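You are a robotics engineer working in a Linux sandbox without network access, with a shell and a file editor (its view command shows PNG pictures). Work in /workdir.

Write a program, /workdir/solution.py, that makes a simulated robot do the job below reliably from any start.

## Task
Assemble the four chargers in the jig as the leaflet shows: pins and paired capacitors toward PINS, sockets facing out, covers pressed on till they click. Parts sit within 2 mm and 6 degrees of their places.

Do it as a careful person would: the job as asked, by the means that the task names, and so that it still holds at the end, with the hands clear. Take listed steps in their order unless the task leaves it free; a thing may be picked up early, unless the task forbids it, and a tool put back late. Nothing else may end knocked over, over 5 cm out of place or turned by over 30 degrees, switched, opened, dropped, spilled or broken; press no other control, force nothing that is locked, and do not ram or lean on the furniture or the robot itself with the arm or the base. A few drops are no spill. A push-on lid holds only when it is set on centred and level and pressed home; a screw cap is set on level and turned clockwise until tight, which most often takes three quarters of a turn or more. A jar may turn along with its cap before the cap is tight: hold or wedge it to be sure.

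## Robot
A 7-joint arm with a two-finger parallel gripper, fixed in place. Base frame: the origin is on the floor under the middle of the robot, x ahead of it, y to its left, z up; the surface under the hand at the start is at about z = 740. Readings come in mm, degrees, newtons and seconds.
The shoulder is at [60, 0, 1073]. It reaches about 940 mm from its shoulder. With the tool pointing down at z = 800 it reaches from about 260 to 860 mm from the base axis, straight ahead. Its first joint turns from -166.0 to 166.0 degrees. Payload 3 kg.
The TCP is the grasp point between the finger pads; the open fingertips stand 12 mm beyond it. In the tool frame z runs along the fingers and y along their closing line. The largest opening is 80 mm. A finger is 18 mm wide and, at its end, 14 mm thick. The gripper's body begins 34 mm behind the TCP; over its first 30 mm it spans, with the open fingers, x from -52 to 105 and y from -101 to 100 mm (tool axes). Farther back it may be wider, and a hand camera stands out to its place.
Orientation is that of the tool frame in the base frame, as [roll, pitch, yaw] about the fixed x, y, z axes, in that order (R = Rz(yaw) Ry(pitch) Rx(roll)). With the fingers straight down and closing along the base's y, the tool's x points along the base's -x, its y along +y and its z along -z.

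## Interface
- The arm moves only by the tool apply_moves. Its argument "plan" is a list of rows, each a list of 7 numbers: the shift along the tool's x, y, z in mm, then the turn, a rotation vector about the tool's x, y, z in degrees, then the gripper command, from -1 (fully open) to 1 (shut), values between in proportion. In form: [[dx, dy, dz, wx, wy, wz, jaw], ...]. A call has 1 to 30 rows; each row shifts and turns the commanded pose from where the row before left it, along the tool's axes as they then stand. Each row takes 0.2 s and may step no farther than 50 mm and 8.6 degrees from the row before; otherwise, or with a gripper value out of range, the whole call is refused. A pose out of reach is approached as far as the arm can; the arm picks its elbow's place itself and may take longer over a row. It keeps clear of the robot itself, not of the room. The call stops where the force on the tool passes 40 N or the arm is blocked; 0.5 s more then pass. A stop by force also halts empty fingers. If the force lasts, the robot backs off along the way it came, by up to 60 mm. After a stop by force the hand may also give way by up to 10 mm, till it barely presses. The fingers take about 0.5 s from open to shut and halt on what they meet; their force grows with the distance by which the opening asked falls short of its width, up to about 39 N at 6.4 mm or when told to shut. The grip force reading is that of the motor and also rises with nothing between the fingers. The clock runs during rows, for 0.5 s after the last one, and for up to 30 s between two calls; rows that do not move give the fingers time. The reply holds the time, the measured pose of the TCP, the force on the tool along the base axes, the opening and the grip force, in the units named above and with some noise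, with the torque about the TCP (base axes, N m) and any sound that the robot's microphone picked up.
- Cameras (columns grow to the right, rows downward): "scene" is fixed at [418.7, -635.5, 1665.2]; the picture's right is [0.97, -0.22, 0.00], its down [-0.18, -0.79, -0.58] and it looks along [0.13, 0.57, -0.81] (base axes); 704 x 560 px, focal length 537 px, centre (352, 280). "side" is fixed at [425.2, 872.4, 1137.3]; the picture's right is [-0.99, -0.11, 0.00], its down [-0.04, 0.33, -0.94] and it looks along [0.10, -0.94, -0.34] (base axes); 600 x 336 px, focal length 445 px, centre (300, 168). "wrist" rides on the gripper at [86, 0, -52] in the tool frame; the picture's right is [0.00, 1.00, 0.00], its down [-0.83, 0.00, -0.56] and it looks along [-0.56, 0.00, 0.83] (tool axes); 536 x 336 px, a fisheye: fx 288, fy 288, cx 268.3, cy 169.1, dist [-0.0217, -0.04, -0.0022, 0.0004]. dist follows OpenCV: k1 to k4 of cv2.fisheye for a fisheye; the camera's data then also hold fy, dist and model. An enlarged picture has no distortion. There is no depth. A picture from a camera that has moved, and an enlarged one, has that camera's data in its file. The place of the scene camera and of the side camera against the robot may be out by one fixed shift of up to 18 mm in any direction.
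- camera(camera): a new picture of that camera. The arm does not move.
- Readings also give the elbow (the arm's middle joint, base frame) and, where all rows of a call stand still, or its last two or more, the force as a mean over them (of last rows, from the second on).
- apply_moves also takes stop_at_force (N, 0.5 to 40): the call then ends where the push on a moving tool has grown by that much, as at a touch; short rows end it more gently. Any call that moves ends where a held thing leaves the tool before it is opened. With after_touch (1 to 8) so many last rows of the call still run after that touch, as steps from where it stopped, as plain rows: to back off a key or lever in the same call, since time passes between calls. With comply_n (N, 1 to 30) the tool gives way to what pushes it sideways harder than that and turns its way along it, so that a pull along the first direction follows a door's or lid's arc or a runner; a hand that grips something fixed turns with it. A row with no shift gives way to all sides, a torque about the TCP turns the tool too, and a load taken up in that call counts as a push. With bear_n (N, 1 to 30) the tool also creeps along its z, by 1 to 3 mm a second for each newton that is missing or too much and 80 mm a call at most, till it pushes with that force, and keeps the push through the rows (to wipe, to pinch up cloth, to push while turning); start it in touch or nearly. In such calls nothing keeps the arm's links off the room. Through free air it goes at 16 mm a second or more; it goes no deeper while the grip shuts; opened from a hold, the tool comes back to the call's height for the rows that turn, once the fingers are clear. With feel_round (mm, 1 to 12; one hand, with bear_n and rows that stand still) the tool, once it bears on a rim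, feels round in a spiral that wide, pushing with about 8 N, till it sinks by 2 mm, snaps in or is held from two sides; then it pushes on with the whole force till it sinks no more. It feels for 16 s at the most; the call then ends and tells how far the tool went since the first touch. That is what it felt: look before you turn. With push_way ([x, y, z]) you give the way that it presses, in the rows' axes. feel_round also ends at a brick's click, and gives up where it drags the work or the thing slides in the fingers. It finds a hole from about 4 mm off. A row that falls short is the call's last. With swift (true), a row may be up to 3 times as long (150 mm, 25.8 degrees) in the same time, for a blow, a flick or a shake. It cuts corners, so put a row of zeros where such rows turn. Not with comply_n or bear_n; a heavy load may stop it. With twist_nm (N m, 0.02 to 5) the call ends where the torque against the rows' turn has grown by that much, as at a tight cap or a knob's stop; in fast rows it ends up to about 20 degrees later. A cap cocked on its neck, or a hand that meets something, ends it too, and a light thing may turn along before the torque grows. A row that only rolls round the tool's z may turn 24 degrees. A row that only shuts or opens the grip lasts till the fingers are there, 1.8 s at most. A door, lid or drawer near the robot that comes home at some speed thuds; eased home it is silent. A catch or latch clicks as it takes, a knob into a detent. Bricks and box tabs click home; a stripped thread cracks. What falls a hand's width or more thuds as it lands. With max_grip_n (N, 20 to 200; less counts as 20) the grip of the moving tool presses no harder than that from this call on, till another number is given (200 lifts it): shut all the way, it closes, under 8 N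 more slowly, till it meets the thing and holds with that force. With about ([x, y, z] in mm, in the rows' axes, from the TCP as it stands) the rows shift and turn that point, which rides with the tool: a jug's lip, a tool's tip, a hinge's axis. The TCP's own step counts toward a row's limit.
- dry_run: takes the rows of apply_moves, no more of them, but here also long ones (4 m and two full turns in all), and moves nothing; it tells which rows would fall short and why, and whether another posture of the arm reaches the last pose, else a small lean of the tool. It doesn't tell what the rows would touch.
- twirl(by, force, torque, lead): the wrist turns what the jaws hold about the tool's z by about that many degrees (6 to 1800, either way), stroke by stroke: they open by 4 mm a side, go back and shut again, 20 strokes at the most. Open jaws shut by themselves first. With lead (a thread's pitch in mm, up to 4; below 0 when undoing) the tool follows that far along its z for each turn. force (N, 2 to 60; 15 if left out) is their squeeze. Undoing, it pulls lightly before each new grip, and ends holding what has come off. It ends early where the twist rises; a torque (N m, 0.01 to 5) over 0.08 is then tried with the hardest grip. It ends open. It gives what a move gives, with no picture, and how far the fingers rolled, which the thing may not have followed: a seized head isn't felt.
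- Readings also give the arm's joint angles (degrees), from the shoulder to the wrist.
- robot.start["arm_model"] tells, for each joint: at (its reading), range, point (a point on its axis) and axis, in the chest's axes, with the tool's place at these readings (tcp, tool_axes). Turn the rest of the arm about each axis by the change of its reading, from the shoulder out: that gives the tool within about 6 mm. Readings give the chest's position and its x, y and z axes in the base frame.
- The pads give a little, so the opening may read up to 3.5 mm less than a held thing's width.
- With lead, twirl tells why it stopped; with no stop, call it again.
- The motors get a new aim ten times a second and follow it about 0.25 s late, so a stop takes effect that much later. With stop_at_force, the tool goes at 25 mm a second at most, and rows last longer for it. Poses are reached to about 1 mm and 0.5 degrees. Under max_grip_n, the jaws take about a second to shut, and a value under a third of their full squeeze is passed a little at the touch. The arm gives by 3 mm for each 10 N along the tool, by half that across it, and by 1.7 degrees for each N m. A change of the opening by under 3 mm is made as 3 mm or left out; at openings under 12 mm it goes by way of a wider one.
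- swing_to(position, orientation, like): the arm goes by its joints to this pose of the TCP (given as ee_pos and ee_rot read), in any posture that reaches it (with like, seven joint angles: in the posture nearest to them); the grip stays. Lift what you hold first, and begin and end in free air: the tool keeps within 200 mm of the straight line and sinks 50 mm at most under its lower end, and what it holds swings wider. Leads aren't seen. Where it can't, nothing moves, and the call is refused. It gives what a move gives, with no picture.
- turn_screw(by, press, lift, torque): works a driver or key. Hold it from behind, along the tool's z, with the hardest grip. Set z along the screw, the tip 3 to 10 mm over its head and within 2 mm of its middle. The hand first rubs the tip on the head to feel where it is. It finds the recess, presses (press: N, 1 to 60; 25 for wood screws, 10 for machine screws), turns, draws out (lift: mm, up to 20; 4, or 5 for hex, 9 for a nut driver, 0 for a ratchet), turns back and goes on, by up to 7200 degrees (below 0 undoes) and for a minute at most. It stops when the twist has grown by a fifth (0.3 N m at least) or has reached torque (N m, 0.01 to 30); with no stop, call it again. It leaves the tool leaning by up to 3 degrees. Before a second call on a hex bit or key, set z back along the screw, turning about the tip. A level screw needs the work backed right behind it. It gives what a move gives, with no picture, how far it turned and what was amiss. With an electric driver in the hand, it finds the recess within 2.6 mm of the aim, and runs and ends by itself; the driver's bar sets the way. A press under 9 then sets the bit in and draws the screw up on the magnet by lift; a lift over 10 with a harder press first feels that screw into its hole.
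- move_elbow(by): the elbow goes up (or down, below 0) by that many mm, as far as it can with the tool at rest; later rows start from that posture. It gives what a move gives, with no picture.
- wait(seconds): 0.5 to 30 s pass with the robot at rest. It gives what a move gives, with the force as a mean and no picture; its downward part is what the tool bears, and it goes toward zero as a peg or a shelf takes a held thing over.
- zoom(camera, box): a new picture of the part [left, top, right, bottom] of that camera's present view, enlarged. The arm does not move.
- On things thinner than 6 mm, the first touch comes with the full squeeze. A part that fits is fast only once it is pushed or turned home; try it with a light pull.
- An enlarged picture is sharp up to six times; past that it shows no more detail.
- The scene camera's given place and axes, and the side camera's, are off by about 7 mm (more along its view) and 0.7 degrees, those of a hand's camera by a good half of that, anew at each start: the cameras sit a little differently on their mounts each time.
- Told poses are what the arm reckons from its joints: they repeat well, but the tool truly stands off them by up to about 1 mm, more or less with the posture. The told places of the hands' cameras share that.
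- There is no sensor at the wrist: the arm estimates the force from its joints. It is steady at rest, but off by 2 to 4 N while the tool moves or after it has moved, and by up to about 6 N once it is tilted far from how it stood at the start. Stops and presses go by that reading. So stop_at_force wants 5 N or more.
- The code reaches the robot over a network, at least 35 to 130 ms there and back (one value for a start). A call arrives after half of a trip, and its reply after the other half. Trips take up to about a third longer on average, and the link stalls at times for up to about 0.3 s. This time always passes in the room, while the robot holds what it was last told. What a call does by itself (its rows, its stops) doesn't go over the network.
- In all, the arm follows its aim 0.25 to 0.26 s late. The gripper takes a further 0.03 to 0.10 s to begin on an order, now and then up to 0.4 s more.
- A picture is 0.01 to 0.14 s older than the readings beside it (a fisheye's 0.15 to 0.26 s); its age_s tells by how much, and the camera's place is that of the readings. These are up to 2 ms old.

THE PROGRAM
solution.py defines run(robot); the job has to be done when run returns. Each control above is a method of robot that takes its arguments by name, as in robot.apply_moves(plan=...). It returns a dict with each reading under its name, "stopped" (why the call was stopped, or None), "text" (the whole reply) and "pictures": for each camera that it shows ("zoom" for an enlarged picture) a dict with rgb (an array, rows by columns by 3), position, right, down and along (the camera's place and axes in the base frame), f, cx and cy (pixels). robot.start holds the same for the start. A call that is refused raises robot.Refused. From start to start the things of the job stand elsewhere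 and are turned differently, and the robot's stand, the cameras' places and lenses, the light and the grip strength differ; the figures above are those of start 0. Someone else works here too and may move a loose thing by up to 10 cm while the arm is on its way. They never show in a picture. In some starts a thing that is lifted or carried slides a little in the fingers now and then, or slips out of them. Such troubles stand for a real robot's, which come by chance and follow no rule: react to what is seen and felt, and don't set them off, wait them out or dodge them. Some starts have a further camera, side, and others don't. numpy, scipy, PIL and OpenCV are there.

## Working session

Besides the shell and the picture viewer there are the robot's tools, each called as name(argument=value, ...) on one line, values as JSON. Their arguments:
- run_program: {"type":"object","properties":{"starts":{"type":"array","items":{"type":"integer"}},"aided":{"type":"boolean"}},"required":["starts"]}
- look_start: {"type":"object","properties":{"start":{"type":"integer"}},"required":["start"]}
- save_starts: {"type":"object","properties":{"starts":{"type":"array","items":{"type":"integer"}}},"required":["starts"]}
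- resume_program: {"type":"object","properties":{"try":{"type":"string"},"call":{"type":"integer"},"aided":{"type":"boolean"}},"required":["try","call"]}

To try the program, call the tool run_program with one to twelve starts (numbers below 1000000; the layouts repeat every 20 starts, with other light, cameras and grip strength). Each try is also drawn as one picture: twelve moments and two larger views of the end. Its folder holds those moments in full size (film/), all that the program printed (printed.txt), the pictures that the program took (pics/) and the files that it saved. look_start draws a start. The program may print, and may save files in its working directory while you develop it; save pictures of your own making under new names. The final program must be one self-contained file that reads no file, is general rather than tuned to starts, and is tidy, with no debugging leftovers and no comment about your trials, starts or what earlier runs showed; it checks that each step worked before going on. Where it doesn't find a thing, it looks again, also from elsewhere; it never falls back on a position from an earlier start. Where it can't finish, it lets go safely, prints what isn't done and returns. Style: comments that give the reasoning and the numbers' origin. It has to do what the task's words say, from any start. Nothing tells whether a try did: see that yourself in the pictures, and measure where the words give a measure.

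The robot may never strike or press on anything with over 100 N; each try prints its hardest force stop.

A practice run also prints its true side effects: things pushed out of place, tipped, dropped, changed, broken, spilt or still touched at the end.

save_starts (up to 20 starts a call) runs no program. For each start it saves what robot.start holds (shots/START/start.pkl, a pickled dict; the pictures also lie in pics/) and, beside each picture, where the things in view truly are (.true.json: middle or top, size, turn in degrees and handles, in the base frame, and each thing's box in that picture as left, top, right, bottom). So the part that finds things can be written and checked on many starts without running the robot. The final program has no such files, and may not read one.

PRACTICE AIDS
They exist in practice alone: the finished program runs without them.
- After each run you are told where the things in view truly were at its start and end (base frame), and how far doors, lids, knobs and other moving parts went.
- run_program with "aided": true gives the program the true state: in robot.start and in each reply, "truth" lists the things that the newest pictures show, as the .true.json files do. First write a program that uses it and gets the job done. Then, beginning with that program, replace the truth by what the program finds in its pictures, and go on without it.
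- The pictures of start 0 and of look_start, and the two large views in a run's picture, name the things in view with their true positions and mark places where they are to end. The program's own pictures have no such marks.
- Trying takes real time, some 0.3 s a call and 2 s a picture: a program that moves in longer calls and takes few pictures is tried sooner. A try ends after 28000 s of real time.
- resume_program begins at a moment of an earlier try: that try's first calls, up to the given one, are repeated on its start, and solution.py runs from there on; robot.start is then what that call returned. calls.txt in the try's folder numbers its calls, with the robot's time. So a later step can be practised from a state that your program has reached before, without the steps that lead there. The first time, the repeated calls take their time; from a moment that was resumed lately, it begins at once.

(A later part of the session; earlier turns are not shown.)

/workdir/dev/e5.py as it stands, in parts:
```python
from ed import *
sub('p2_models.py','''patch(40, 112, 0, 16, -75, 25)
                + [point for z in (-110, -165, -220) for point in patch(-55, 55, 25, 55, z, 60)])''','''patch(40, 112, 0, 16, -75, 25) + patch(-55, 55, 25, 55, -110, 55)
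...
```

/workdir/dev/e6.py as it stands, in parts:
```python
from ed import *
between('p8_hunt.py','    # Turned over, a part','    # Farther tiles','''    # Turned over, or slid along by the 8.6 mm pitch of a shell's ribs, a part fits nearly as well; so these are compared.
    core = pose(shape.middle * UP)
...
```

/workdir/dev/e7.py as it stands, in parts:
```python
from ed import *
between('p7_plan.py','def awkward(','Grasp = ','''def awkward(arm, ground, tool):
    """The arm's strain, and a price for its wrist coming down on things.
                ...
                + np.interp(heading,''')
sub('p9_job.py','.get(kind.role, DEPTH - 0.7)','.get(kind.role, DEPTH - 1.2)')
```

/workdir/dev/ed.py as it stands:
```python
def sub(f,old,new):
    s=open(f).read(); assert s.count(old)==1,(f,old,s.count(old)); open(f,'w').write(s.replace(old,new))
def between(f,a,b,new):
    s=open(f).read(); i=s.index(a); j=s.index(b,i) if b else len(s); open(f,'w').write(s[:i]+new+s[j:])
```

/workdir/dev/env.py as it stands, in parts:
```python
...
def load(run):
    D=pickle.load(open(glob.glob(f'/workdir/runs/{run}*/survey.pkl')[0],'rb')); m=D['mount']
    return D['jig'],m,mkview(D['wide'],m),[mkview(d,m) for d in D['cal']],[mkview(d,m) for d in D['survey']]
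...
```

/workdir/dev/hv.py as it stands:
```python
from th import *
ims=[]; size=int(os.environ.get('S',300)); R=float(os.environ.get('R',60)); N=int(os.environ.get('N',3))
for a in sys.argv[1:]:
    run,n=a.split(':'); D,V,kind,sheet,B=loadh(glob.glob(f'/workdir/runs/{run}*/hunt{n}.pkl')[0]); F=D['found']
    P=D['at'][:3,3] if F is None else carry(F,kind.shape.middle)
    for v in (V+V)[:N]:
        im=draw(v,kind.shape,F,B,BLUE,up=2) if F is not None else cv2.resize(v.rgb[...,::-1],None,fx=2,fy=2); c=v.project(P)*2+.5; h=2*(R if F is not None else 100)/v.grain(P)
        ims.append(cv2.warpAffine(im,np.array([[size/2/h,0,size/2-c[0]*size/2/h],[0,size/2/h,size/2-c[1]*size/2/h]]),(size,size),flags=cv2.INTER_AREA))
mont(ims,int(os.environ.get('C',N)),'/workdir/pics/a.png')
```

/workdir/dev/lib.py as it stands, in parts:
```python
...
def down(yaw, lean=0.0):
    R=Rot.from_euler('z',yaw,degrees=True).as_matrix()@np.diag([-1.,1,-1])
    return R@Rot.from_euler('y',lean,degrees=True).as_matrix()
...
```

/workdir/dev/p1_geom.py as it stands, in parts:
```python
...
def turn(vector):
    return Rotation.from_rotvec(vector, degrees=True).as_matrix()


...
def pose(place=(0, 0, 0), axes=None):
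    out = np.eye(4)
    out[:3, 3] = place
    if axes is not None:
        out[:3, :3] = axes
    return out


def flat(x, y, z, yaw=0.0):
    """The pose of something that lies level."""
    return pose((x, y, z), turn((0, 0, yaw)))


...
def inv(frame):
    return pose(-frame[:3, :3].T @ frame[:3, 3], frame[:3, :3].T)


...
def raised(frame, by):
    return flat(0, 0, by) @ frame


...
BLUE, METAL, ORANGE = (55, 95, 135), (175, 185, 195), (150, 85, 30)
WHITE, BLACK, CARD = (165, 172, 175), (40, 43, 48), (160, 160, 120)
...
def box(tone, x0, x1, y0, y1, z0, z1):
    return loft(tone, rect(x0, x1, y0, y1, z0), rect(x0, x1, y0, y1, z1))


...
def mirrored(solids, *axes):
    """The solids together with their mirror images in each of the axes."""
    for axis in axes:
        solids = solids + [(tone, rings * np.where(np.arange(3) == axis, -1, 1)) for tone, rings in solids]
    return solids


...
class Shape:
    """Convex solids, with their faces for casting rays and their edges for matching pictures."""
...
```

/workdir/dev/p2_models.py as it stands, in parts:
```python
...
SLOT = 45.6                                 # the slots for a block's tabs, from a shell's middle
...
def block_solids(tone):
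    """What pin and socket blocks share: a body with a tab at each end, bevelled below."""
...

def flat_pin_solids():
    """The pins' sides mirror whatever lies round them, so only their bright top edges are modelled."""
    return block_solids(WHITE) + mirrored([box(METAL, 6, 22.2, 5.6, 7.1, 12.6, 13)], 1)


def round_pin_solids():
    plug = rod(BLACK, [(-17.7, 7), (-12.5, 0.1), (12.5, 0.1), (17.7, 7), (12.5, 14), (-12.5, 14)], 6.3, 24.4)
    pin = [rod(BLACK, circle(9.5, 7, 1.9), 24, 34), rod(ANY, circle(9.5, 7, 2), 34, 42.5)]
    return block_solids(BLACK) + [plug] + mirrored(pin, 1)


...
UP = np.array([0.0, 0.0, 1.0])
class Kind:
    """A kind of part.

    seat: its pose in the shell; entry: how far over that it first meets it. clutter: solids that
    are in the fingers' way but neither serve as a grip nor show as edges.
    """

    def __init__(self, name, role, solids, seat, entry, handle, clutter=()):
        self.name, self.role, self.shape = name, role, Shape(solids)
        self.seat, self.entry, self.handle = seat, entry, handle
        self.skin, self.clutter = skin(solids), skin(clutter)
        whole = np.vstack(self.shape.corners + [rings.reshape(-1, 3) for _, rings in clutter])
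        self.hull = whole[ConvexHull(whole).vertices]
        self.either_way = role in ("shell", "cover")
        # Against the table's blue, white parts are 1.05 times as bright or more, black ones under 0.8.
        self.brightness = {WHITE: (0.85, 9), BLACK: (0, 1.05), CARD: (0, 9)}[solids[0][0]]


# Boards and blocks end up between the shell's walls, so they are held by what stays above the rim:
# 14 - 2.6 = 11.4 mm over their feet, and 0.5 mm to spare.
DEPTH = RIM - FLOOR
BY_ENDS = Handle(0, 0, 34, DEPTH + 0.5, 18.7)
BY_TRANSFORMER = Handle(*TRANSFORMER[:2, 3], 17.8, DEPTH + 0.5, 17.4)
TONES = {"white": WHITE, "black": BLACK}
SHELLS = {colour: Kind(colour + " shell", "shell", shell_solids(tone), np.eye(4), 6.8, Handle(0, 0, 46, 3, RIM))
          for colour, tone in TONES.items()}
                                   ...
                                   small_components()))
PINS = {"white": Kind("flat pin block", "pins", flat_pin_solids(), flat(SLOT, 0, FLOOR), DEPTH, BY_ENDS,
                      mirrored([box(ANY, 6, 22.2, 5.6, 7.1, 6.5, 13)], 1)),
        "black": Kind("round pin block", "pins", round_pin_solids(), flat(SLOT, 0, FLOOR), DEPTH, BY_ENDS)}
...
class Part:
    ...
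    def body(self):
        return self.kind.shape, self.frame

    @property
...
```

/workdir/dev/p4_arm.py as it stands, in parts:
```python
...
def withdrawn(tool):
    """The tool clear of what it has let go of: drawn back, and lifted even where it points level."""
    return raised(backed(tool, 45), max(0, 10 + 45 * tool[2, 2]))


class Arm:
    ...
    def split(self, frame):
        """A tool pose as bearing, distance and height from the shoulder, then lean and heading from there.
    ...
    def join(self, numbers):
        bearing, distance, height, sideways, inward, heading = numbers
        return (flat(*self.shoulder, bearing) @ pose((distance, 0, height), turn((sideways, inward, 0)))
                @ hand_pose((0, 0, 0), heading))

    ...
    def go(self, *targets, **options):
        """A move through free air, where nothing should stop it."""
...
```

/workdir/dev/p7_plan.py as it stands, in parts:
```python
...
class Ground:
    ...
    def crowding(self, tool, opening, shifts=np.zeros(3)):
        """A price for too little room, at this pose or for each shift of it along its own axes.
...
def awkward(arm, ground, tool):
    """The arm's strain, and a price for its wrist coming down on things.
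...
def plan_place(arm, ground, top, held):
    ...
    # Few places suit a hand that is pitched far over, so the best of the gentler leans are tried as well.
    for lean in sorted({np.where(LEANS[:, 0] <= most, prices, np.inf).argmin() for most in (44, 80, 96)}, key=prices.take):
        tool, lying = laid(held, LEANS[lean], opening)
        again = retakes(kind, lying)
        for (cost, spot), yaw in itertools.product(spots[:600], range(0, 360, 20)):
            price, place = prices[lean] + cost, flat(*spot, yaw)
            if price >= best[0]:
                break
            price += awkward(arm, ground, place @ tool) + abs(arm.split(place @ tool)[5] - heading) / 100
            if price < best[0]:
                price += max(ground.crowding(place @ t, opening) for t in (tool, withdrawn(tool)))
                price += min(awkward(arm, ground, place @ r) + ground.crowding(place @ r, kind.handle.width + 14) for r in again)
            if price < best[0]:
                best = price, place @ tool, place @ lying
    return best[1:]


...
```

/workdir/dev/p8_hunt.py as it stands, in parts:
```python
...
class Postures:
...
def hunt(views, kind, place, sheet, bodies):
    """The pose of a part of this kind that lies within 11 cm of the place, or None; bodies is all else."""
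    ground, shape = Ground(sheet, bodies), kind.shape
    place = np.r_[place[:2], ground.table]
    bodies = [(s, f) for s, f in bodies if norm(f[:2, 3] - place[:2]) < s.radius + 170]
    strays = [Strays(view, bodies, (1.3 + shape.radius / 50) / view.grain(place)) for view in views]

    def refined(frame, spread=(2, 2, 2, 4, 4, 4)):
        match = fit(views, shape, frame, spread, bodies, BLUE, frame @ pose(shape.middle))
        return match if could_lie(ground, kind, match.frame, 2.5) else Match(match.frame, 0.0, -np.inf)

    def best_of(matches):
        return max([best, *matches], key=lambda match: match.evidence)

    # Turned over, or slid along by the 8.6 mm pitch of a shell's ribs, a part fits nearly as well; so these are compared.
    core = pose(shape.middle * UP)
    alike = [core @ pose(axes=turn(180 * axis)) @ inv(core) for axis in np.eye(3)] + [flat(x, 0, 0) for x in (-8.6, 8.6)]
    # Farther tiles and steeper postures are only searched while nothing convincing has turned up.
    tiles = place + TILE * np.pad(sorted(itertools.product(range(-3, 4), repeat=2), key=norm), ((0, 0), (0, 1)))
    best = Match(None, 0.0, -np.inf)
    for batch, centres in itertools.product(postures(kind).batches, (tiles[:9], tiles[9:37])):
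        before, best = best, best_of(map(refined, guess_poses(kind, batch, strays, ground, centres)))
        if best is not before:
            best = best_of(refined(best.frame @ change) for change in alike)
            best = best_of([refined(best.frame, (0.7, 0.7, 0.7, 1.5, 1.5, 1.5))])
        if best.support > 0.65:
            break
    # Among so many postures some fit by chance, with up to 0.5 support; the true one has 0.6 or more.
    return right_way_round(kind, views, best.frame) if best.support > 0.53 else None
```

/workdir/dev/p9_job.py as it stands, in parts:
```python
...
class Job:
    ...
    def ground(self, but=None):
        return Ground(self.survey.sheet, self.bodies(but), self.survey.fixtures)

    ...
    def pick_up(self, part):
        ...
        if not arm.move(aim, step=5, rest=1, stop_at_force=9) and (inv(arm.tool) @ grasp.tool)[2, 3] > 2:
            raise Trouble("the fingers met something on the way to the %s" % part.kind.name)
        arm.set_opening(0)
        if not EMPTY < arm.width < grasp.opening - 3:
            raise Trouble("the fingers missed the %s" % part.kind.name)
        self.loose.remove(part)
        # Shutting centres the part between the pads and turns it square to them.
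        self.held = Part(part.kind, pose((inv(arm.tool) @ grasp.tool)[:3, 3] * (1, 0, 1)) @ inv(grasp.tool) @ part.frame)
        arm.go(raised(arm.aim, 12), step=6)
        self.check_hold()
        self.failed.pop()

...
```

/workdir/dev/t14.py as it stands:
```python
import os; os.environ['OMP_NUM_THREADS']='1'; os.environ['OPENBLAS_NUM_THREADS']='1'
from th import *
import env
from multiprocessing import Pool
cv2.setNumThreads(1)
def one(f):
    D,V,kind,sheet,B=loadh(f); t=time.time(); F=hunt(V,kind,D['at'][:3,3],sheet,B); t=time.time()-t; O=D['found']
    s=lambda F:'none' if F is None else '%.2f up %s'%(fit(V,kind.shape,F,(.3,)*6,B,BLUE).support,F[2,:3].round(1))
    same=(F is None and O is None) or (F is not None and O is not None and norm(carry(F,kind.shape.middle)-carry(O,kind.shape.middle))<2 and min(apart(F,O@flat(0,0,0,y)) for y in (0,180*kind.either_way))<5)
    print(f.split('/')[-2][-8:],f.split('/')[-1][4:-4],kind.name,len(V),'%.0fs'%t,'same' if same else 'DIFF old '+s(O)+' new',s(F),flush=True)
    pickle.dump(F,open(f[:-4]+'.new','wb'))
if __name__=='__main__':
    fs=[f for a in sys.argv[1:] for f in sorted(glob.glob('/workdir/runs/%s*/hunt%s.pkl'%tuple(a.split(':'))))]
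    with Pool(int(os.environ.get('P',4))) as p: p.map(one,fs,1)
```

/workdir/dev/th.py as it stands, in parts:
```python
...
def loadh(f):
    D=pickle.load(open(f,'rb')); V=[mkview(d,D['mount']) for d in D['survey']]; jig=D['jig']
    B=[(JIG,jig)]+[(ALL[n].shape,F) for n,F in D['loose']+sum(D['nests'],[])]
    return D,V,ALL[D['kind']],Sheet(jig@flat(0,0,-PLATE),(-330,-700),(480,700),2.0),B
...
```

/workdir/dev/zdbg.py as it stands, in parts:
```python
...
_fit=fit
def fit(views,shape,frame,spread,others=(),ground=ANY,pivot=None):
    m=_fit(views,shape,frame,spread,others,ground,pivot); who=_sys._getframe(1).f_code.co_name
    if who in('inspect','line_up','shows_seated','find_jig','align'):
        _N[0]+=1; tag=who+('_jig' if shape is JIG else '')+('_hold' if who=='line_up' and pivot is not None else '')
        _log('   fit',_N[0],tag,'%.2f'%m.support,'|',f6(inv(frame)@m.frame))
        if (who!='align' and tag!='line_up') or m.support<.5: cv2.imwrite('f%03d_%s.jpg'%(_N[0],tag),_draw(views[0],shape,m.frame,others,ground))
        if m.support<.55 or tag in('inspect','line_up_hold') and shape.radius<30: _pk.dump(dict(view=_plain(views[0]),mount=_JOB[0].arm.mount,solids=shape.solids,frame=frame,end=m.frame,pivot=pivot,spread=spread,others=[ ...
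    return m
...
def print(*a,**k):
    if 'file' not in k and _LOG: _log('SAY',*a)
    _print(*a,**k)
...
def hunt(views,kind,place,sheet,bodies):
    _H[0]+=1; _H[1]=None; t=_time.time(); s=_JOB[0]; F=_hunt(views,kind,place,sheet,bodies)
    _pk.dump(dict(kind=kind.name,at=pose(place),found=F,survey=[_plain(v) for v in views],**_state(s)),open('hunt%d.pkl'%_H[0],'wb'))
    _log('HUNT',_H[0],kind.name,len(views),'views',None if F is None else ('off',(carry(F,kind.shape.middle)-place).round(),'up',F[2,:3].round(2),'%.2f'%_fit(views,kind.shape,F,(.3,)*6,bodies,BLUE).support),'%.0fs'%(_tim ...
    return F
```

```bash
cd /workdir/dev; L=../runs/029_start116/log.txt; awk '/==  flat pin block 2/{p=1} p' $L | grep -v 'steered\|align\|mv ' | cut -c1-140 | head -90
```

```text
[611 1413] ==  flat pin block 2
[614 1421]    fit 114 inspect 0.85 | -0.4 -0.3 0.1 -0.0 0.0 0.2
[614 1421]  grip [ 822. -238.  750.] price 5 at [ 2.  0. 26.] line 0 pitch -12 roll -0 w 34
[619 1428]   picked w 32.9
[622 1430]   ! DROP forced   0.0 [744. -97. 806.]
[622 1433] SAY Setback: the arm was stopped: DROP forced.
[636 1458] HUNT 11 flat pin block 4 views ('off', array([-31., -21.,  -1.]), 'up', array([-0.02,  0.01,  1.  ]), '0.83') 22s
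[636 1458] ==  flat pin block 2
[638 1485]  grip [ 732. -142.  750.] price 1 at [ 0.  0. 24.] line 0 pitch -1 roll -1 w 34
[643 1492]   picked w 39.1
[643 1492]  SET DOWN [ 661. -237.  740.] up [-0.  0.  1.] pitch 0 roll 0 tcp z 765 0s
[651 1508]    fit 115 inspect 0.79 | -0.4 0.3 0.2 0.0 -0.0 0.0
[651 1508]  grip [ 654. -240.  750.] price 0 at [ 0.  0. 24.] line 0 pitch 0 roll -0 w 34
[656 1515]   picked w 39.1
[656 1515]  SET DOWN [ 661. -237.  740.] up [-0.  0.  1.] pitch 0 roll 0 tcp z 765 0s
[664 1531]    fit 116 inspect 0.79 | -1.7 -0.2 0.3 0.0 -0.0 -0.0
[664 1531]  grip [ 655. -239.  750.] price 0 at [ 0. -0. 24.] line 0 pitch 0 roll -0 w 34
[669 1538]   picked w 39.3
[669 1538]  SET DOWN [ 661. -237.  740.] up [-0.  0.  1.] pitch 0 roll 0 tcp z 764 0s
[672 1543]   ! stopped in row 8: the force on the tool changed by as much as was asked; the commanded pos   39.3 [ 662. -237.  764.]
[677 1553]    fit 117 inspect 0.79 | -0.3 -0.0 0.2 0.0 -0.0 0.0
[677 1553]  grip [ 654. -239.  750.] price 0 at [ 0.  0. 24.] line 0 pitch 0 roll -0 w 34
[682 1560]   picked w 39.1
[682 1560]  SET DOWN [ 661. -237.  740.] up [-0.  0.  1.] pitch 0 roll 0 tcp z 764 0s
[685 1565]   ! stopped in row 8: the force on the tool changed by as much as was asked; the commanded pos   39.1 [ 661. -236.  765.]
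[690 1575]    fit 118 inspect 0.80 | -0.2 -0.9 0.2 0.0 -0.0 0.1
[690 1575]  grip [ 654. -239.  750.] price 0 at [ 0.  0. 24.] line 0 pitch 0 roll -0 w 34
[695 1582]   picked w 39.3
[695 1582]  SET DOWN [ 661. -237.  740.] up [-0.  0.  1.] pitch 0 roll 0 tcp z 764 0s
[698 1588]   ! stopped in row 8: the force on the tool changed by as much as was asked; the commanded pos   39.3 [ 660. -238.  764.]
[700 1593] SAY Setback: no good grip on the flat pin block was found.
[716 1623] HUNT 12 flat pin block 5 views ('off', array([-0., -0., -1.]), 'up', array([-0.02,  0.01,  1.  ]), '0.81') 34s
[716 1623] ==  flat pin block 2
[718 1651]  grip [ 653. -240.  750.] price 1 at [ 0.  0. 24.] line 0 pitch -1 roll -1 w 34
[723 1657]   picked w 39.3
[723 1657]  SET DOWN [ 661. -237.  740.] up [-0.  0.  1.] pitch 0 roll 0 tcp z 765 0s
[726 1662]   ! stopped in row 8: the force on the tool changed by as much as was asked; the commanded pos   39.3 [ 662. -236.  764.]
[731 1672]    fit 119 inspect 0.79 | -0.4 -1.1 0.3 0.0 -0.0 -0.1
[731 1672]  grip [ 654. -238.  750.] price 0 at [ 0.  0. 24.] line 0 pitch 0 roll -0 w 34
[736 1679]   picked w 39.1
[736 1679]  SET DOWN [ 661. -237.  740.] up [-0.  0.  1.] pitch 0 roll 0 tcp z 765 0s
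[739 1685]   ! stopped in row 8: the force on the tool changed by as much as was asked; the commanded pos   39.1 [ 662. -238.  764.]
[744 1695]    fit 120 inspect 0.79 | 0.2 0.2 0.3 0.0 -0.0 0.5
[744 1695]  grip [ 654. -240.  750.] price 0 at [-0. -0. 24.] line 0 pitch 0 roll -0 w 34
[749 1702]   picked w 39.1
[749 1702]  SET DOWN [ 661. -237.  740.] up [-0.  0.  1.] pitch 0 roll 0 tcp z 765 0s
[752 1707]   ! stopped in row 8: the force on the tool changed by as much as was asked; the commanded pos   39.1 [ 661. -237.  764.]
[757 1717]    fit 121 inspect 0.79 | -0.0 -0.3 0.2 0.0 -0.0 -0.0
[757 1717]  grip [ 654. -239.  750.] price 0 at [-0.  0. 24.] line 0 pitch 0 roll -0 w 34
[762 1724]   picked w 39.1
[762 1724]  SET DOWN [ 661. -237.  740.] up [-0.  0.  1.] pitch 0 roll 0 tcp z 765 0s
[765 1729]   ! stopped in row 8: the force on the tool changed by as much as was asked; the commanded pos   39.1 [ 661. -236.  765.]
[770 1739]    fit 122 inspect 0.79 | -0.5 -1.0 0.3 0.0 -0.0 0.0
[770 1739]  grip [ 654. -238.  750.] price 0 at [ 0.  0. 24.] line 0 pitch 0 roll -0 w 34
[775 1746]   picked w 39.1
[775 1746]  SET DOWN [ 661. -237.  740.] up [-0.  0.  1.] pitch 0 roll 0 tcp z 764 0s
[780 1757] SAY Setback: no good grip on the flat pin block was found.
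[796 1789] HUNT 13 flat pin block 5 views ('off', array([ 0.,  1., -1.]), 'up', array([-0.01,  0.01,  1.  ]), '0.83') 25s
[796 1789] ==  flat pin block 2
[798 1819]  grip [ 654. -239.  750.] price 1 at [ 0.  0. 24.] line 0 pitch -1 roll -1 w 34
[803 1825]   picked w 39.3
[803 1825]  SET DOWN [ 661. -237.  740.] up [-0. -0.  1.] pitch 0 roll 0 tcp z 764 0s
[806 1831]   ! stopped in row 8: the force on the tool changed by as much as was asked; the commanded pos   39.3 [ 662. -237.  764.]
[811 1840]    fit 123 inspect 0.79 | -0.0 -0.5 0.2 0.0 -0.0 -0.1
[811 1840]  grip [ 654. -239.  750.] price 0 at [ 0. -0. 24.] line 0 pitch 0 roll -0 w 34
[816 1847]   picked w 39.1
[816 1847]  SET DOWN [ 661. -237.  740.] up [-0. -0.  1.] pitch 0 roll 0 tcp z 764 0s
[819 1853]   ! stopped in row 8: the force on the tool changed by as much as was asked; the commanded pos   39.1 [ 662. -236.  764.]
[824 1863]    fit 124 inspect 0.79 | -0.3 -1.1 0.3 0.0 -0.0 -0.1
[824 1863]  grip [ 654. -238.  750.] price 0 at [ 0. -0. 24.] line 0 pitch 0 roll -0 w 34
[829 1870]   picked w 39.1
[829 1870]  SET DOWN [ 661. -237.  740.] up [-0. -0.  1.] pitch 0 roll 0 tcp z 764 0s
[832 1875]   ! stopped in row 8: the force on the tool changed by as much as was asked; the commanded pos   39.1 [ 662. -237.  764.]
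[837 1885]    fit 125 inspect 0.79 | 0.1 -0.4 0.1 0.0 -0.0 -0.0
[837 1885]  grip [ 654. -239.  750.] price 0 at [ 0. -0. 24.] line 0 pitch 0 roll -0 w 34
[842 1892]   picked w 39.3
[842 1892]  SET DOWN [ 661. -237.  740.] up [-0. -0.  1.] pitch 0 roll 0 tcp z 765 0s
[845 1897]   ! stopped in row 8: the force on the tool changed by as much as was asked; the commanded pos   39.3 [ 661. -237.  764.]
[850 1907]    fit 126 inspect 0.80 | 0.1 -0.7 0.1 0.0 -0.0 -0.0
[850 1907]  grip [ 653. -239.  750.] price 0 at [ 0.  0. 24.] line 0 pitch 0 roll -0 w 34
[855 1914]   picked w 39.3
[855 1914]  SET DOWN [ 661. -237.  740.] up [-0. -0.  1.] pitch 0 roll 0 tcp z 764 0s
[856 1914]   ! stopped in row 5: the held thing left the tool; the commanded pose is now the measured one   0.0 [ 661. -236.  841.]
[856 1916] SAY Setback: the arm was stopped: stopped in row 5: the held thing left the tool; the commanded pose is now the measured one.
[873 1945] HUNT 14 flat pin block 5 views ('off', array([-0., -0., -1.]), 'up', array([-0.,  0.,  1.]), '0.79') 31s
[873 1945] ==  flat pin block 2
[875 1973]  grip [ 653. -239.  750.] price 0 at [ 0. -0. 24.] line 0 pitch -0 roll -0 w 34
[880 1979]   picked w 39.1
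[880 1979]  SET DOWN [ 661. -237.  740.] up [-0. -0.  1.] pitch 0 roll 0 tcp z 765 0s
[883 1985]   ! stopped in row 8: the force on the tool changed by as much as was asked; the commanded pos   39.0 [ 661. -237.  768.]
```

```bash
cd /workdir/dev; for s in 111 113; do grep -B7 -A1 'SAY.*out of reach' ../runs/029_start$s/log.txt | cut -c1-150; echo; done; grep -c OOR ../runs/029*/log.txt; grep -h 'left its\|JAMMED\|survey\|blocked' ../runs/029*/log.txt | cut -c1-100
```

```text
[837 1759] HUNT 13 black socket block 5 views ('off', array([-14.,  -0.,  -4.]), 'up', array([-1.  ,  0.  , -0.02]), '0.80') 9s
[839 1784]  PINCH [ 573. -292.  747.] price 32 at [-8.  3. 18.] line -0 pitch -6 roll 0 w 39
[841 1786]    steered [-0.43 -0.14  0.37] [-0.19 -0.06  0.14]
[844 1790]   picked w 37.5
[844 1790]  SET DOWN [ 575. -280.  740.] up [-0.  0.  1.] pitch 56 roll 0 tcp z 767 0s
[847 1800]     mv set_down z 766.1 err [ 0.4 -0.6  1.5] 0.4 F [-0.4, -2.4, 5.2] 37.5
[849 1801]   ! None  OOR 49.6 [ 603. -278.  786.]
[849 1802] SAY Setback: the arm was stopped: out of reach.
[865 1832] HUNT 14 black socket block 5 views ('off', array([-0.,  1., -1.]), 'up', array([-0.  ,  0.01,  1.  ]), '0.75') 11s

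[456 979]    steered [-0.39  0.03 -0.43] [0.21 0.18 0.05]
[458 982]     mv set_opening z 782.1 err [0.7 0.3 1.9] 0.2 F [-0.6, -0.5, 3.9] 17.0
[459 984]   picked w 17.0
[459 984]  SET DOWN [544. 191. 741.] up [ 0. -0.  1.] pitch 80 roll 0 tcp z 805 14s
[463 1007]   ! stopped in row 8: the force on the tool changed by as much as was asked; the commanded pos   17.0 [522. 189. 808.]
[463 1010]     mv set_down z 808.2 err [0. 0. 0.] 0.0 F [1.1, -2.6, 2.4] 17.0
[465 1011]   ! None  OOR 29.2 [545. 208. 815.]
[465 1012] SAY Setback: the arm was stopped: out of reach.
[482 1044] HUNT 7 board 5 views ('off', array([-55.,  28.,  -1.]), 'up', array([ 0.01,  0.  , -1.  ]), '0.86') 17s
--
[490 1078] ==  board 3
[492 1093]  PINCH [489. 219. 750.] price 37 at [19.  0. -3.] line 0 pitch -24 roll 0 w 38
[494 1095]    steered [-0.66 -0.3  -0.36] [-0.1   0.19  0.06]
[497 1099]   picked w 39.1
[497 1099]  SET DOWN [496. 255. 741.] up [ 0. -0.  1.] pitch 80 roll 0 tcp z 794 4s
[500 1114]     mv set_down z 793.6 err [-0.6  0.2  1.4] 0.1 F [0.6, -3.3, 2.8] 39.1
[502 1116]   ! None  OOR 51.1 [509. 260. 801.]
[502 1117] SAY Setback: the arm was stopped: out of reach.
[518 1146] HUNT 8 board 5 views ('off', array([-0.,  1.,  0.]), 'up', array([0., 0., 1.]), '0.76') 12s
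--
[621 1345] ==  flat pin block 2
[623 1366]  PINCH [494. -58. 755.] price 36 at [24.  1. 10.] line 6 pitch 0 roll -6 w 15
[625 1368]    steered [ 0.25 -0.54 -0.53] [ 0.02 -0.14  0.21]
[628 1372]   picked w 13.3
[628 1372]  SET DOWN [584. 192. 741.] up [0. 0. 1.] pitch 56 roll 0 tcp z 767 5s
[631 1385]     mv set_down z 765.7 err [-0.6 -0.1  0.5] 0.4 F [1.4, -1.9, 2.5] 13.3
[633 1386]   ! None  OOR 25.3 [628. 190. 788.]
[633 1388] SAY Setback: the arm was stopped: out of reach.
[649 1418] HUNT 10 flat pin block 5 views ('off', array([ 0., -0., -1.]), 'up', array([-0.01, -0.01,  1.  ]), '0.89') 20s

../runs/029_start111/log.txt:1
../runs/029_start113/log.txt:3
../runs/029_start115/log.txt:0
../runs/029_start116/log.txt:0
[61 82] survey 20 of 20 []
[61 85] survey 20 of 20 []
[222 436] survey 19 of 19 []
[57 76] survey 20 of 20 []
[57 79] survey 20 of 20 []
```

```bash
cd /workdir/dev; N=4 R=35 S=330 python3 hv.py 029_start116:12 029_start116:11; cat > t16.py <<'EOF'
from th import *
def pins(z0,z1): return Shape(block_solids(WHITE)+mirrored([box(METAL,6,22.2,5.6,7.1,z0,z1)],1))
A,B_=pins(12.6,13),pins(6.5,6.9)
for f in sorted(glob.glob('/workdir/runs/02[5-9]*/hunt*.pkl')):
    D=pickle.load(open(f,'rb'))
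    if D['found'] is None or 'block' not in D['kind']: continue
    D,V,kind,sheet,B=loadh(f); F=D['found']; core=pose(kind.shape.middle*UP); out=[]
    if f.split('/')[-2]=='026_start115' and 12<int(f.split('hunt')[1][:-4])<26: continue
    for G in (F,F@core@pose(axes=turn((180,0,0)))@inv(core)):
        sh=kind.shape if kind.name[0]!='f' else A if G[2,2]>-.3 else B_
        m=fit(V,sh,G,(1,1,1,2,2,2),B,BLUE,G@pose(sh.middle)); out.append('%.2f %5.1f'%m[1:])
    print(f.split('/')[-2][:3],f.split('/')[-2][-3:],f.split('hunt')[1][:-4],kind.name,F[2,:3].round(1),' | '.join(out),flush=True)
EOF
python3 t16.py
```

```text
025 101 1 flat pin block [-0. -0.  1.] 0.80 115.0 | 0.73 106.7
025 101 2 flat pin block [ 0.7  0.  -0.7] 0.66  66.2 | 0.63  55.0
025 103 3 flat pin block [-0.  0.  1.] 0.82 119.7 | 0.76 112.9
025 106 1 round pin block [-0.  0.  1.] 0.76 128.3 | 0.58  61.2
025 107 1 black socket block [-0. -0.  1.] 0.84  93.3 | 0.74  70.5
025 108 3 round pin block [-0.  0.  1.] 0.68  73.6 | 0.48  14.6
025 108 4 round pin block [-0.  0.  1.] 0.67  87.5 | 0.56  51.8
025 108 5 round pin block [-0.  0.  1.] 0.70 104.8 | 0.55  51.6
025 108 6 black socket block [-0.  0.  1.] 0.75  72.6 | 0.63  47.5
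026 111 27 flat pin block [-0.6  0.1  0.8] 0.81 107.8 | 0.76  90.9
026 111 28 white socket block [ 0. -0.  1.] 0.84  70.9 | 0.73  57.7
026 112 10 white socket block [-1.  0.  0.] 0.86  87.5 | 0.77  70.0
026 112 7 flat pin block [-0. -0.  1.] 0.92 160.9 | 0.85 138.4
026 112 8 round pin block [ 0.5 -0.   0.9] 0.69  98.7 | 0.64  83.0
026 112 9 white socket block [-1. -0. -0.] 0.86  89.2 | 0.77  70.5
026 113 21 round pin block [0.3 0.5 0.8] 0.66  88.1 | 0.47  16.9
026 113 22 round pin block [-0.2  0.1  1. ] 0.69  94.2 | 0.51  30.4
026 113 23 black socket block [-0. -0.  1.] 0.78  72.9 | 0.70  65.6
026 113 24 black socket block [-1. -0.  0.] 0.70  57.1 | 0.62  40.2
026 115 10 round pin block [-0.3 -0.   0.9] 0.72  94.5 | 0.56  46.9
026 115 11 round pin block [-0.  0.  1.] 0.76 127.5 | 0.58  61.7
026 115 12 white socket block [-0.   0.5 -0.9] 0.86  98.4 | 0.84  87.8
026 115 26 black socket block [-1.  0. -0.] 0.82  86.0 | 0.74  67.9
026 115 8 flat pin block [-0.  0.  1.] 0.85 124.7 | 0.79 117.4
026 115 9 flat pin block [1.  0.  0.1] 0.76  99.1 | 0.71  83.5
027 121 10 flat pin block [ 0.  1. -0.] 0.78  87.1 | 0.74  77.8
027 121 11 round pin block [-0.3 -0.  -1. ] 0.74 121.0 | 0.61  65.6
027 121 12 round pin block [-0.  0.  1.] 0.77 126.2 | 0.60  70.9
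027 121 13 white socket block [-0. -0. -1.] 0.89 108.4 | 0.84  96.1
027 121 14 white socket block [-0.  1.  0.] 0.81  77.2 | 0.73  61.1
027 121 15 black socket block [ 0. -0. -1.] 0.83  89.1 | 0.76  71.4
027 121 16 black socket block [ 0.  1. -0.] 0.86  90.9 | 0.79  75.6
027 121 8 flat pin block [ 0.  1. -0.] 0.77  96.6 | 0.72  80.5
027 121 9 flat pin block [-0. -0.  1.] 0.81 117.0 | 0.83 129.4
029 111 10 black socket block [0. 0. 1.] 0.84  95.0 | 0.74  73.8
029 111 11 black socket block [-1.   0.3  0.1] 0.71  54.4 | 0.64  42.4
029 111 12 black socket block [-1.  0. -0.] 0.83  83.2 | 0.77  70.9
029 111 13 black socket block [-1.  0. -0.] 0.80  78.3 | 0.75  67.9
029 111 14 black socket block [-0.  0.  1.] 0.75  74.5 | 0.65  52.3
029 111 7 flat pin block [-0. -0.  1.] 0.90 159.6 | 0.81 130.9
029 111 8 round pin block [0. 0. 1.] 0.72 107.4 | 0.56  51.9
029 111 9 white socket block [ 0. -0.  1.] 0.79  61.5 | 0.74  56.9
029 113 10 flat pin block [-0. -0.  1.] 0.89 149.4 | 0.81 122.3
029 113 11 round pin block [-0. -0.  1.] 0.62  68.8 | 0.50  28.4
029 113 12 white socket block [ 0.4 -0.3  0.8] 0.81  80.3 | 0.72  63.0
029 113 13 white socket block [ 0. -0.  1.] 0.84  83.4 | 0.71  61.4
029 113 14 white socket block [-1. -0.  0.] 0.72  46.2 | 0.80  59.2
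029 113 15 white socket block [-1.  0. -0.] 0.82  79.5 | 0.71  58.5
029 113 16 white socket block [-1.  0.  0.] 0.85  82.5 | 0.76  65.7
029 113 17 white socket block [-0.  0.  1.] 0.90 110.1 | 0.79  87.2
029 113 18 black socket block [-0.7 -0.  -0.7] 0.69  47.5 | 0.63  36.8
029 113 19 black socket block [-1.  0.  0.] 0.73  56.6 | 0.67  44.3
029 113 20 black socket block [-1. -0. -0.] 0.76  69.2 | 0.67  52.2
029 113 21 black socket block [ 0. -0.  1.] 0.76  69.8 | 0.65  47.3
029 113 22 black socket block [-0.8  0.6 -0. ] 0.70  51.2 | 0.63  37.0
029 113 23 black socket block [-1. -0. -0.] 0.75  62.8 | 0.70  53.4
029 113 24 black socket block [-0.  0.  1.] 0.77  70.9 | 0.65  50.8
029 113 9 flat pin block [ 1.  0. -0.] 0.80 100.5 | 0.74  81.9
029 115 10 round pin block [-0.  0.  1.] 0.74 117.6 | 0.53  41.0
029 115 11 white socket block [-1.  -0.   0.1] 0.58  27.8 | 0.56  25.4
029 115 12 white socket block [ 1. -0. -0.] 0.87  91.2 | 0.77  70.7
029 115 13 white socket block [ 1.   0.2 -0. ] 0.86  74.5 | 0.78  61.4
029 115 14 black socket block [-0.  0.  1.] 0.73  60.5 | 0.65  51.9
029 115 15 black socket block [-0.  0.  1.] 0.86  98.5 | 0.74  72.2
029 115 7 flat pin block [-0.  0.  1.] 0.84 119.2 | 0.78 114.3
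029 115 8 flat pin block [ 0. -0.  1.] 0.86 137.1 | 0.78 116.3
029 115 9 round pin block [-0. -0.  1.] 0.76 106.7 | 0.65  77.1
029 116 10 flat pin block [ 1. -0.  0.] 0.85 107.9 | 0.76  83.3
029 116 11 flat pin block [-0.  0.  1.] 0.83 134.2 | 0.86 152.0
029 116 12 flat pin block [-0.  0.  1.] 0.81 126.3 | 0.86 148.0
029 116 13 flat pin block [-0.  0.  1.] 0.83 126.2 | 0.86 140.2
029 116 14 flat pin block [-0.  0.  1.] 0.80 124.9 | 0.82 132.7
029 116 15 flat pin block [-0.  0.  1.] 0.80 124.2 | 0.84 142.7
029 116 16 flat pin block [-0.  0.  1.] 0.82 120.7 | 0.85 135.3
029 116 9 flat pin block [-1.   0.  -0.3] 0.75  70.1 | 0.66  54.8
```

View /workdir/pics/a.png

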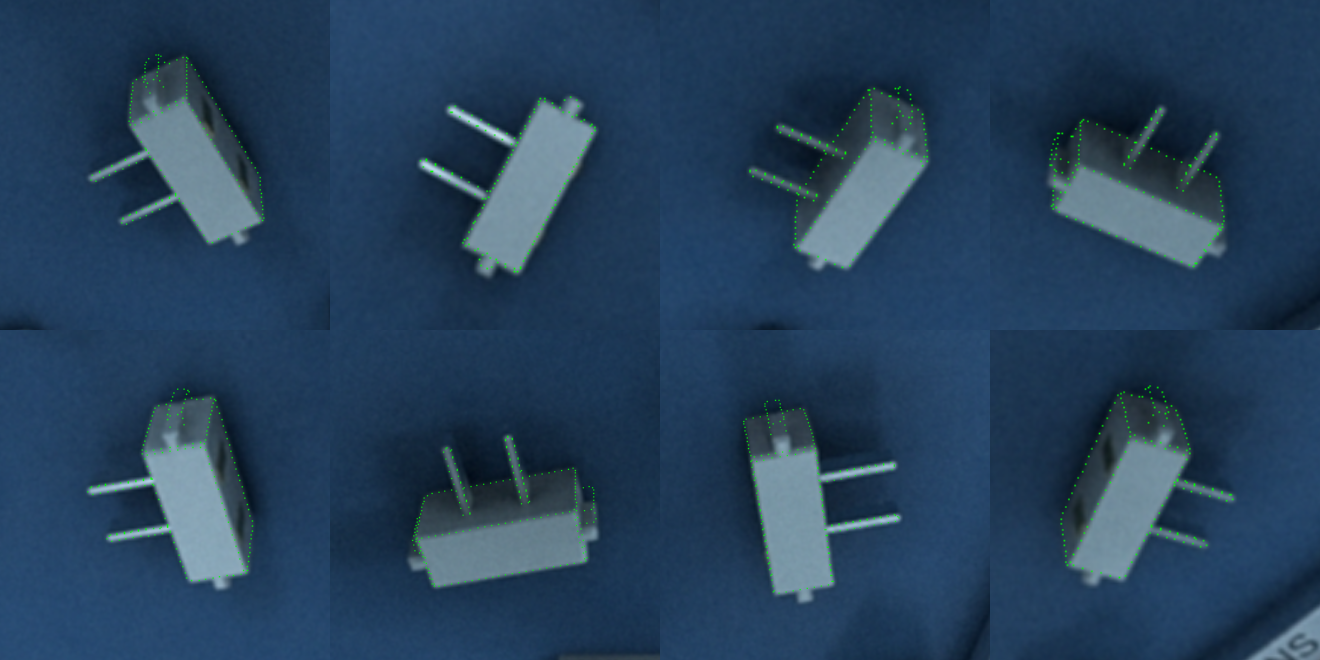

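```bash
cd /workdir/runs; for f in 02[0-9]*/log.txt; do awk -v f=$f '/ grip .* w 34$/{g=1} / PINCH/{g=0} / grip .* w (18|46)$/{g=0} /picked w/{ if(g){n++; if($5>34.5||$5<32) s=s" "$5}; g=0} END{if(n) print f,n,s}' $f; done | awk '{t+=$2; if(NF>2) print} END{print t}' | cut -c1-120
```

```text
029_start116/log.txt 28  39.1 39.1 39.3 39.1 39.3 39.3 39.1 39.1 39.1 39.1 39.3 39.1 39.1 39.3 39.3 39.1 39.1 39.1 39.1 
167
```

```bash
cd /workdir/dev; cat > e8.py <<'EOF'
from ed import *
f='p2_models.py'
between(f,'def flat_pin_solids','def round_pin_solids','''def flat_pin_solids(z):
    """The pins' sides mirror whatever lies round them, so only their bright upper edges are modelled, at height z."""
    return block_solids(WHITE) + mirrored([box(METAL, 6, 22.2, 5.6, 7.1, z - 0.2, z + 0.2)], 1)


''')
sub(f,'''    are in the fingers' way but neither serve as a grip nor show as edges.
''','''    are in the fingers' way but neither serve as a grip nor show as edges. upturned: its solids as they
    show when it lies upside down.
''')
sub(f,'''handle, clutter=()):
        self.name, self.role, self.shape = name, role, Shape(solids)
''','''handle, clutter=(), upturned=None):
        self.name, self.role = name, role
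        self.shape, self.upturned = Shape(solids), Shape(upturned or solids)
''')
sub(f,'''CARD: (0, 9)}[solids[0][0]]
''','''CARD: (0, 9)}[solids[0][0]]

    def body(self, frame):
        return self.upturned if frame[2, 2] < -0.3 else self.shape, frame

    def half_turn(self, axis):
        """Half a turn about its own x, y or z (0, 1, 2) that leaves it where it is."""
        core = pose(self.shape.middle * UP)
        return core @ pose(axes=turn(180 * np.eye(3)[axis])) @ inv(core)
''')
sub(f,'flat_pin_solids(), flat(SLOT','flat_pin_solids(12.8), flat(SLOT')
sub(f,'''6.5, 13)], 1)),''','''6.5, 13)], 1), flat_pin_solids(6.7)),''')
sub(f,'        return self.kind.shape, self.frame\n','        return self.kind.body(self.frame)\n')
f='p8_hunt.py'
between(f,'    def refined(frame','        return match if','''    def refined(frame, spread=2.0):
        match = fit(views, *kind.body(frame), np.repeat((spread, 2 * spread), 3), bodies, BLUE, frame @ pose(shape.middle))
''')
between(f,'    core = pose(shape.middle','    # Farther tiles','''    alike = [kind.half_turn(axis) for axis in range(3)] + [flat(x, 0, 0) for x in (-8.6, 8.6)]
''')
between(f,'        if best is not before:','        if best.support > 0.65','''        if best is not before:
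            best = best_of([refined(best.frame, 0.7)])
            best = best_of(refined(best.frame @ change, spread) for change in alike for spread in (2, 1))
            best = best_of([refined(best.frame, 0.7)])
''')
sub('p7_plan.py','''            price += awkward(arm, ground, place @ tool) + abs(arm.split(place @ tool)[5] - heading) / 100
            if price < best[0]:
                price += max(ground.crowding(place @ t, opening) for t in (tool, withdrawn(tool)))
''','''            stops = place @ tool, place @ withdrawn(tool), place @ raised(tool, 30)
            price += max(awkward(arm, ground, stop) for stop in stops) + abs(arm.split(stops[0])[5] - heading) / 100
            if price < best[0]:
                price += max(ground.crowding(stop, opening) for stop in stops[:2])
''')
sub('p9_job.py','''        arm.go(raised(arm.aim, 12), step=6)
''','''        if part.kind.handle is BY_ENDS and grasp.width == BY_ENDS.width and arm.width > 37:
            # That is the width across a block's tabs, which are only up here if it lies upside down.
            self.held.frame = self.held.frame @ part.kind.half_turn(0)
        arm.go(raised(arm.aim, 12), step=6)
''')
sub('zdbg.py',"_fit(views,kind.shape,F,(.3,)*6","_fit(views,*kind.body(F),(.3,)*6")
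sub('t14.py',"fit(V,kind.shape,F,","fit(V,*kind.body(F),")
EOF
python3 e8.py; P=2 timeout 570 python3 t14.py 029_start116:1[1-4] 029_start113:14 029_start115:11 029_start115:7 027_start121:9 025_start101:1 026_start115:1 029_start111:9; grep -h HUNT ../runs/029*/log.txt | awk '{s=$(NF-1); t=$NF; gsub(/[^0-9.]/,"",s); gsub(/s/,"",t); if (s<0.66 || t+0>60) print}' | cut -c1-150
```

```text
start116 11 flat pin block 4 20s DIFF old 0.83 up [-0.  0.  1.] new 0.86 up [-0. -0. -1.]
start116 12 flat pin block 5 21s DIFF old 0.81 up [-0.  0.  1.] new 0.86 up [-0.  0. -1.]
start116 13 flat pin block 5 21s DIFF old 0.83 up [-0.  0.  1.] new 0.86 up [ 0. -0. -1.]
start116 14 flat pin block 5 22s DIFF old 0.79 up [-0.  0.  1.] new 0.82 up [ 0.  0. -1.]
start113 14 white socket block 5 20s same 0.72 up [-1. -0.  0.]
start115 11 white socket block 5 44s same 0.58 up [-1.  -0.   0.1]
start115 7 flat pin block 5 30s same 0.84 up [-0.  0.  1.]
start121 9 flat pin block 5 19s DIFF old 0.81 up [-0. -0.  1.] new 0.83 up [ 0.  0. -1.]
start101 1 flat pin block 5 32s same 0.80 up [-0. -0.  1.]
start115 1 white shell 5 21s same 0.89 up [-0.  0.  1.]
start111 9 white socket block 5 16s same 0.79 up [ 0. -0.  1.]
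[194 389] HUNT 2 black shell 4 views ('off', array([-58.,  72.,  -3.]), 'up', array([ 0., -0.,  1.]), '0.78') 61s
[220 464] HUNT 3 black shell 5 views ('off', array([25.,  1.,  9.]), 'up', array([-0.24,  0.  ,  0.97]), '0.78') 64s
[294 627] HUNT 4 board 5 views ('off', array([-16., -25.,  18.]), 'up', array([0.  , 0.31, 0.95]), '0.76') 68s
[161 329] HUNT 3 white shell 5 views None 646s
[722 1543] HUNT 11 round pin block 5 views ('off', array([ 8., -1.,  9.]), 'up', array([-0.04, -0.01,  1.  ]), '0.62') 131s
[1418 3188] HUNT 26 black cover 4 views ('off', array([16., 53., -3.]), 'up', array([-0., -0.,  1.]), '0.61') 251s
[1444 3262] HUNT 27 black cover 5 views ('off', array([13., 16., 16.]), 'up', array([-0.32,  0.27,  0.91]), '0.63') 456s
[274 521] HUNT 3 board 5 views ('off', array([ 1.,  1., 12.]), 'up', array([0.  , 0.01, 1.  ]), '0.64') 575s
[666 1425] HUNT 11 white socket block 5 views ('off', array([-6., 31., 14.]), 'up', array([-1.  , -0.02,  0.07]), '0.57') 53s
[317 697] HUNT 5 board 5 views ('off', array([-1., -2., 12.]), 'up', array([-0.01, -0.04,  1.  ]), '0.61') 450s
```

```bash
cd /workdir/dev; grep -B6 -A8 'HUNT 3 ' ../runs/029_start113/log.txt | cut -c1-140; N=4 R=40 S=330 python3 hv.py 029_start113:14 029_start115:11 029_start113:3
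```

```text
[121 229] SAY Setback: the arm was stopped: DROP forced.
[138 257] HUNT 2 white shell 5 views ('off', array([ 1., 38., 17.]), 'up', array([-0.  ,  0.35,  0.94]), '0.76') 26s
[138 257] ==  white shell 2
[140 291]  PINCH [596.  33. 767.] price 26 at [44. 22. 19.] line -0 pitch -6 roll 6 w 7
[142 293]    steered [ 0.12  0.27 -0.14] [-0.07  0.03 -0.03]
[144 296] SAY Setback: the fingers missed the white shell.
[161 329] HUNT 3 white shell 5 views None 646s
[174 375]   ! stopped in row 6: the held thing left the tool; the commanded pose is now the measured one thud  0.0 [352. 334. 962.]
[174 377] SAY Setback: the arm was stopped: stopped in row 6: the held thing left the tool; the commanded pose is now the measured one.
[175 378] REVIEW 1
[181 393]    fit 10 align_jig 0.92 | -0.7 0.2 0.3 -0.0 -0.0 -0.1
[181 393]    fit 11 align_jig 0.86 | -0.3 0.1 0.1 -0.0 -0.0 0.0
[181 393]    fit 12 shows_seated 0.80 | 0.0 0.4 -0.1 0.1 -0.0 0.0
[181 393] ==  white shell 2
[222 436] survey 19 of 19 []
```

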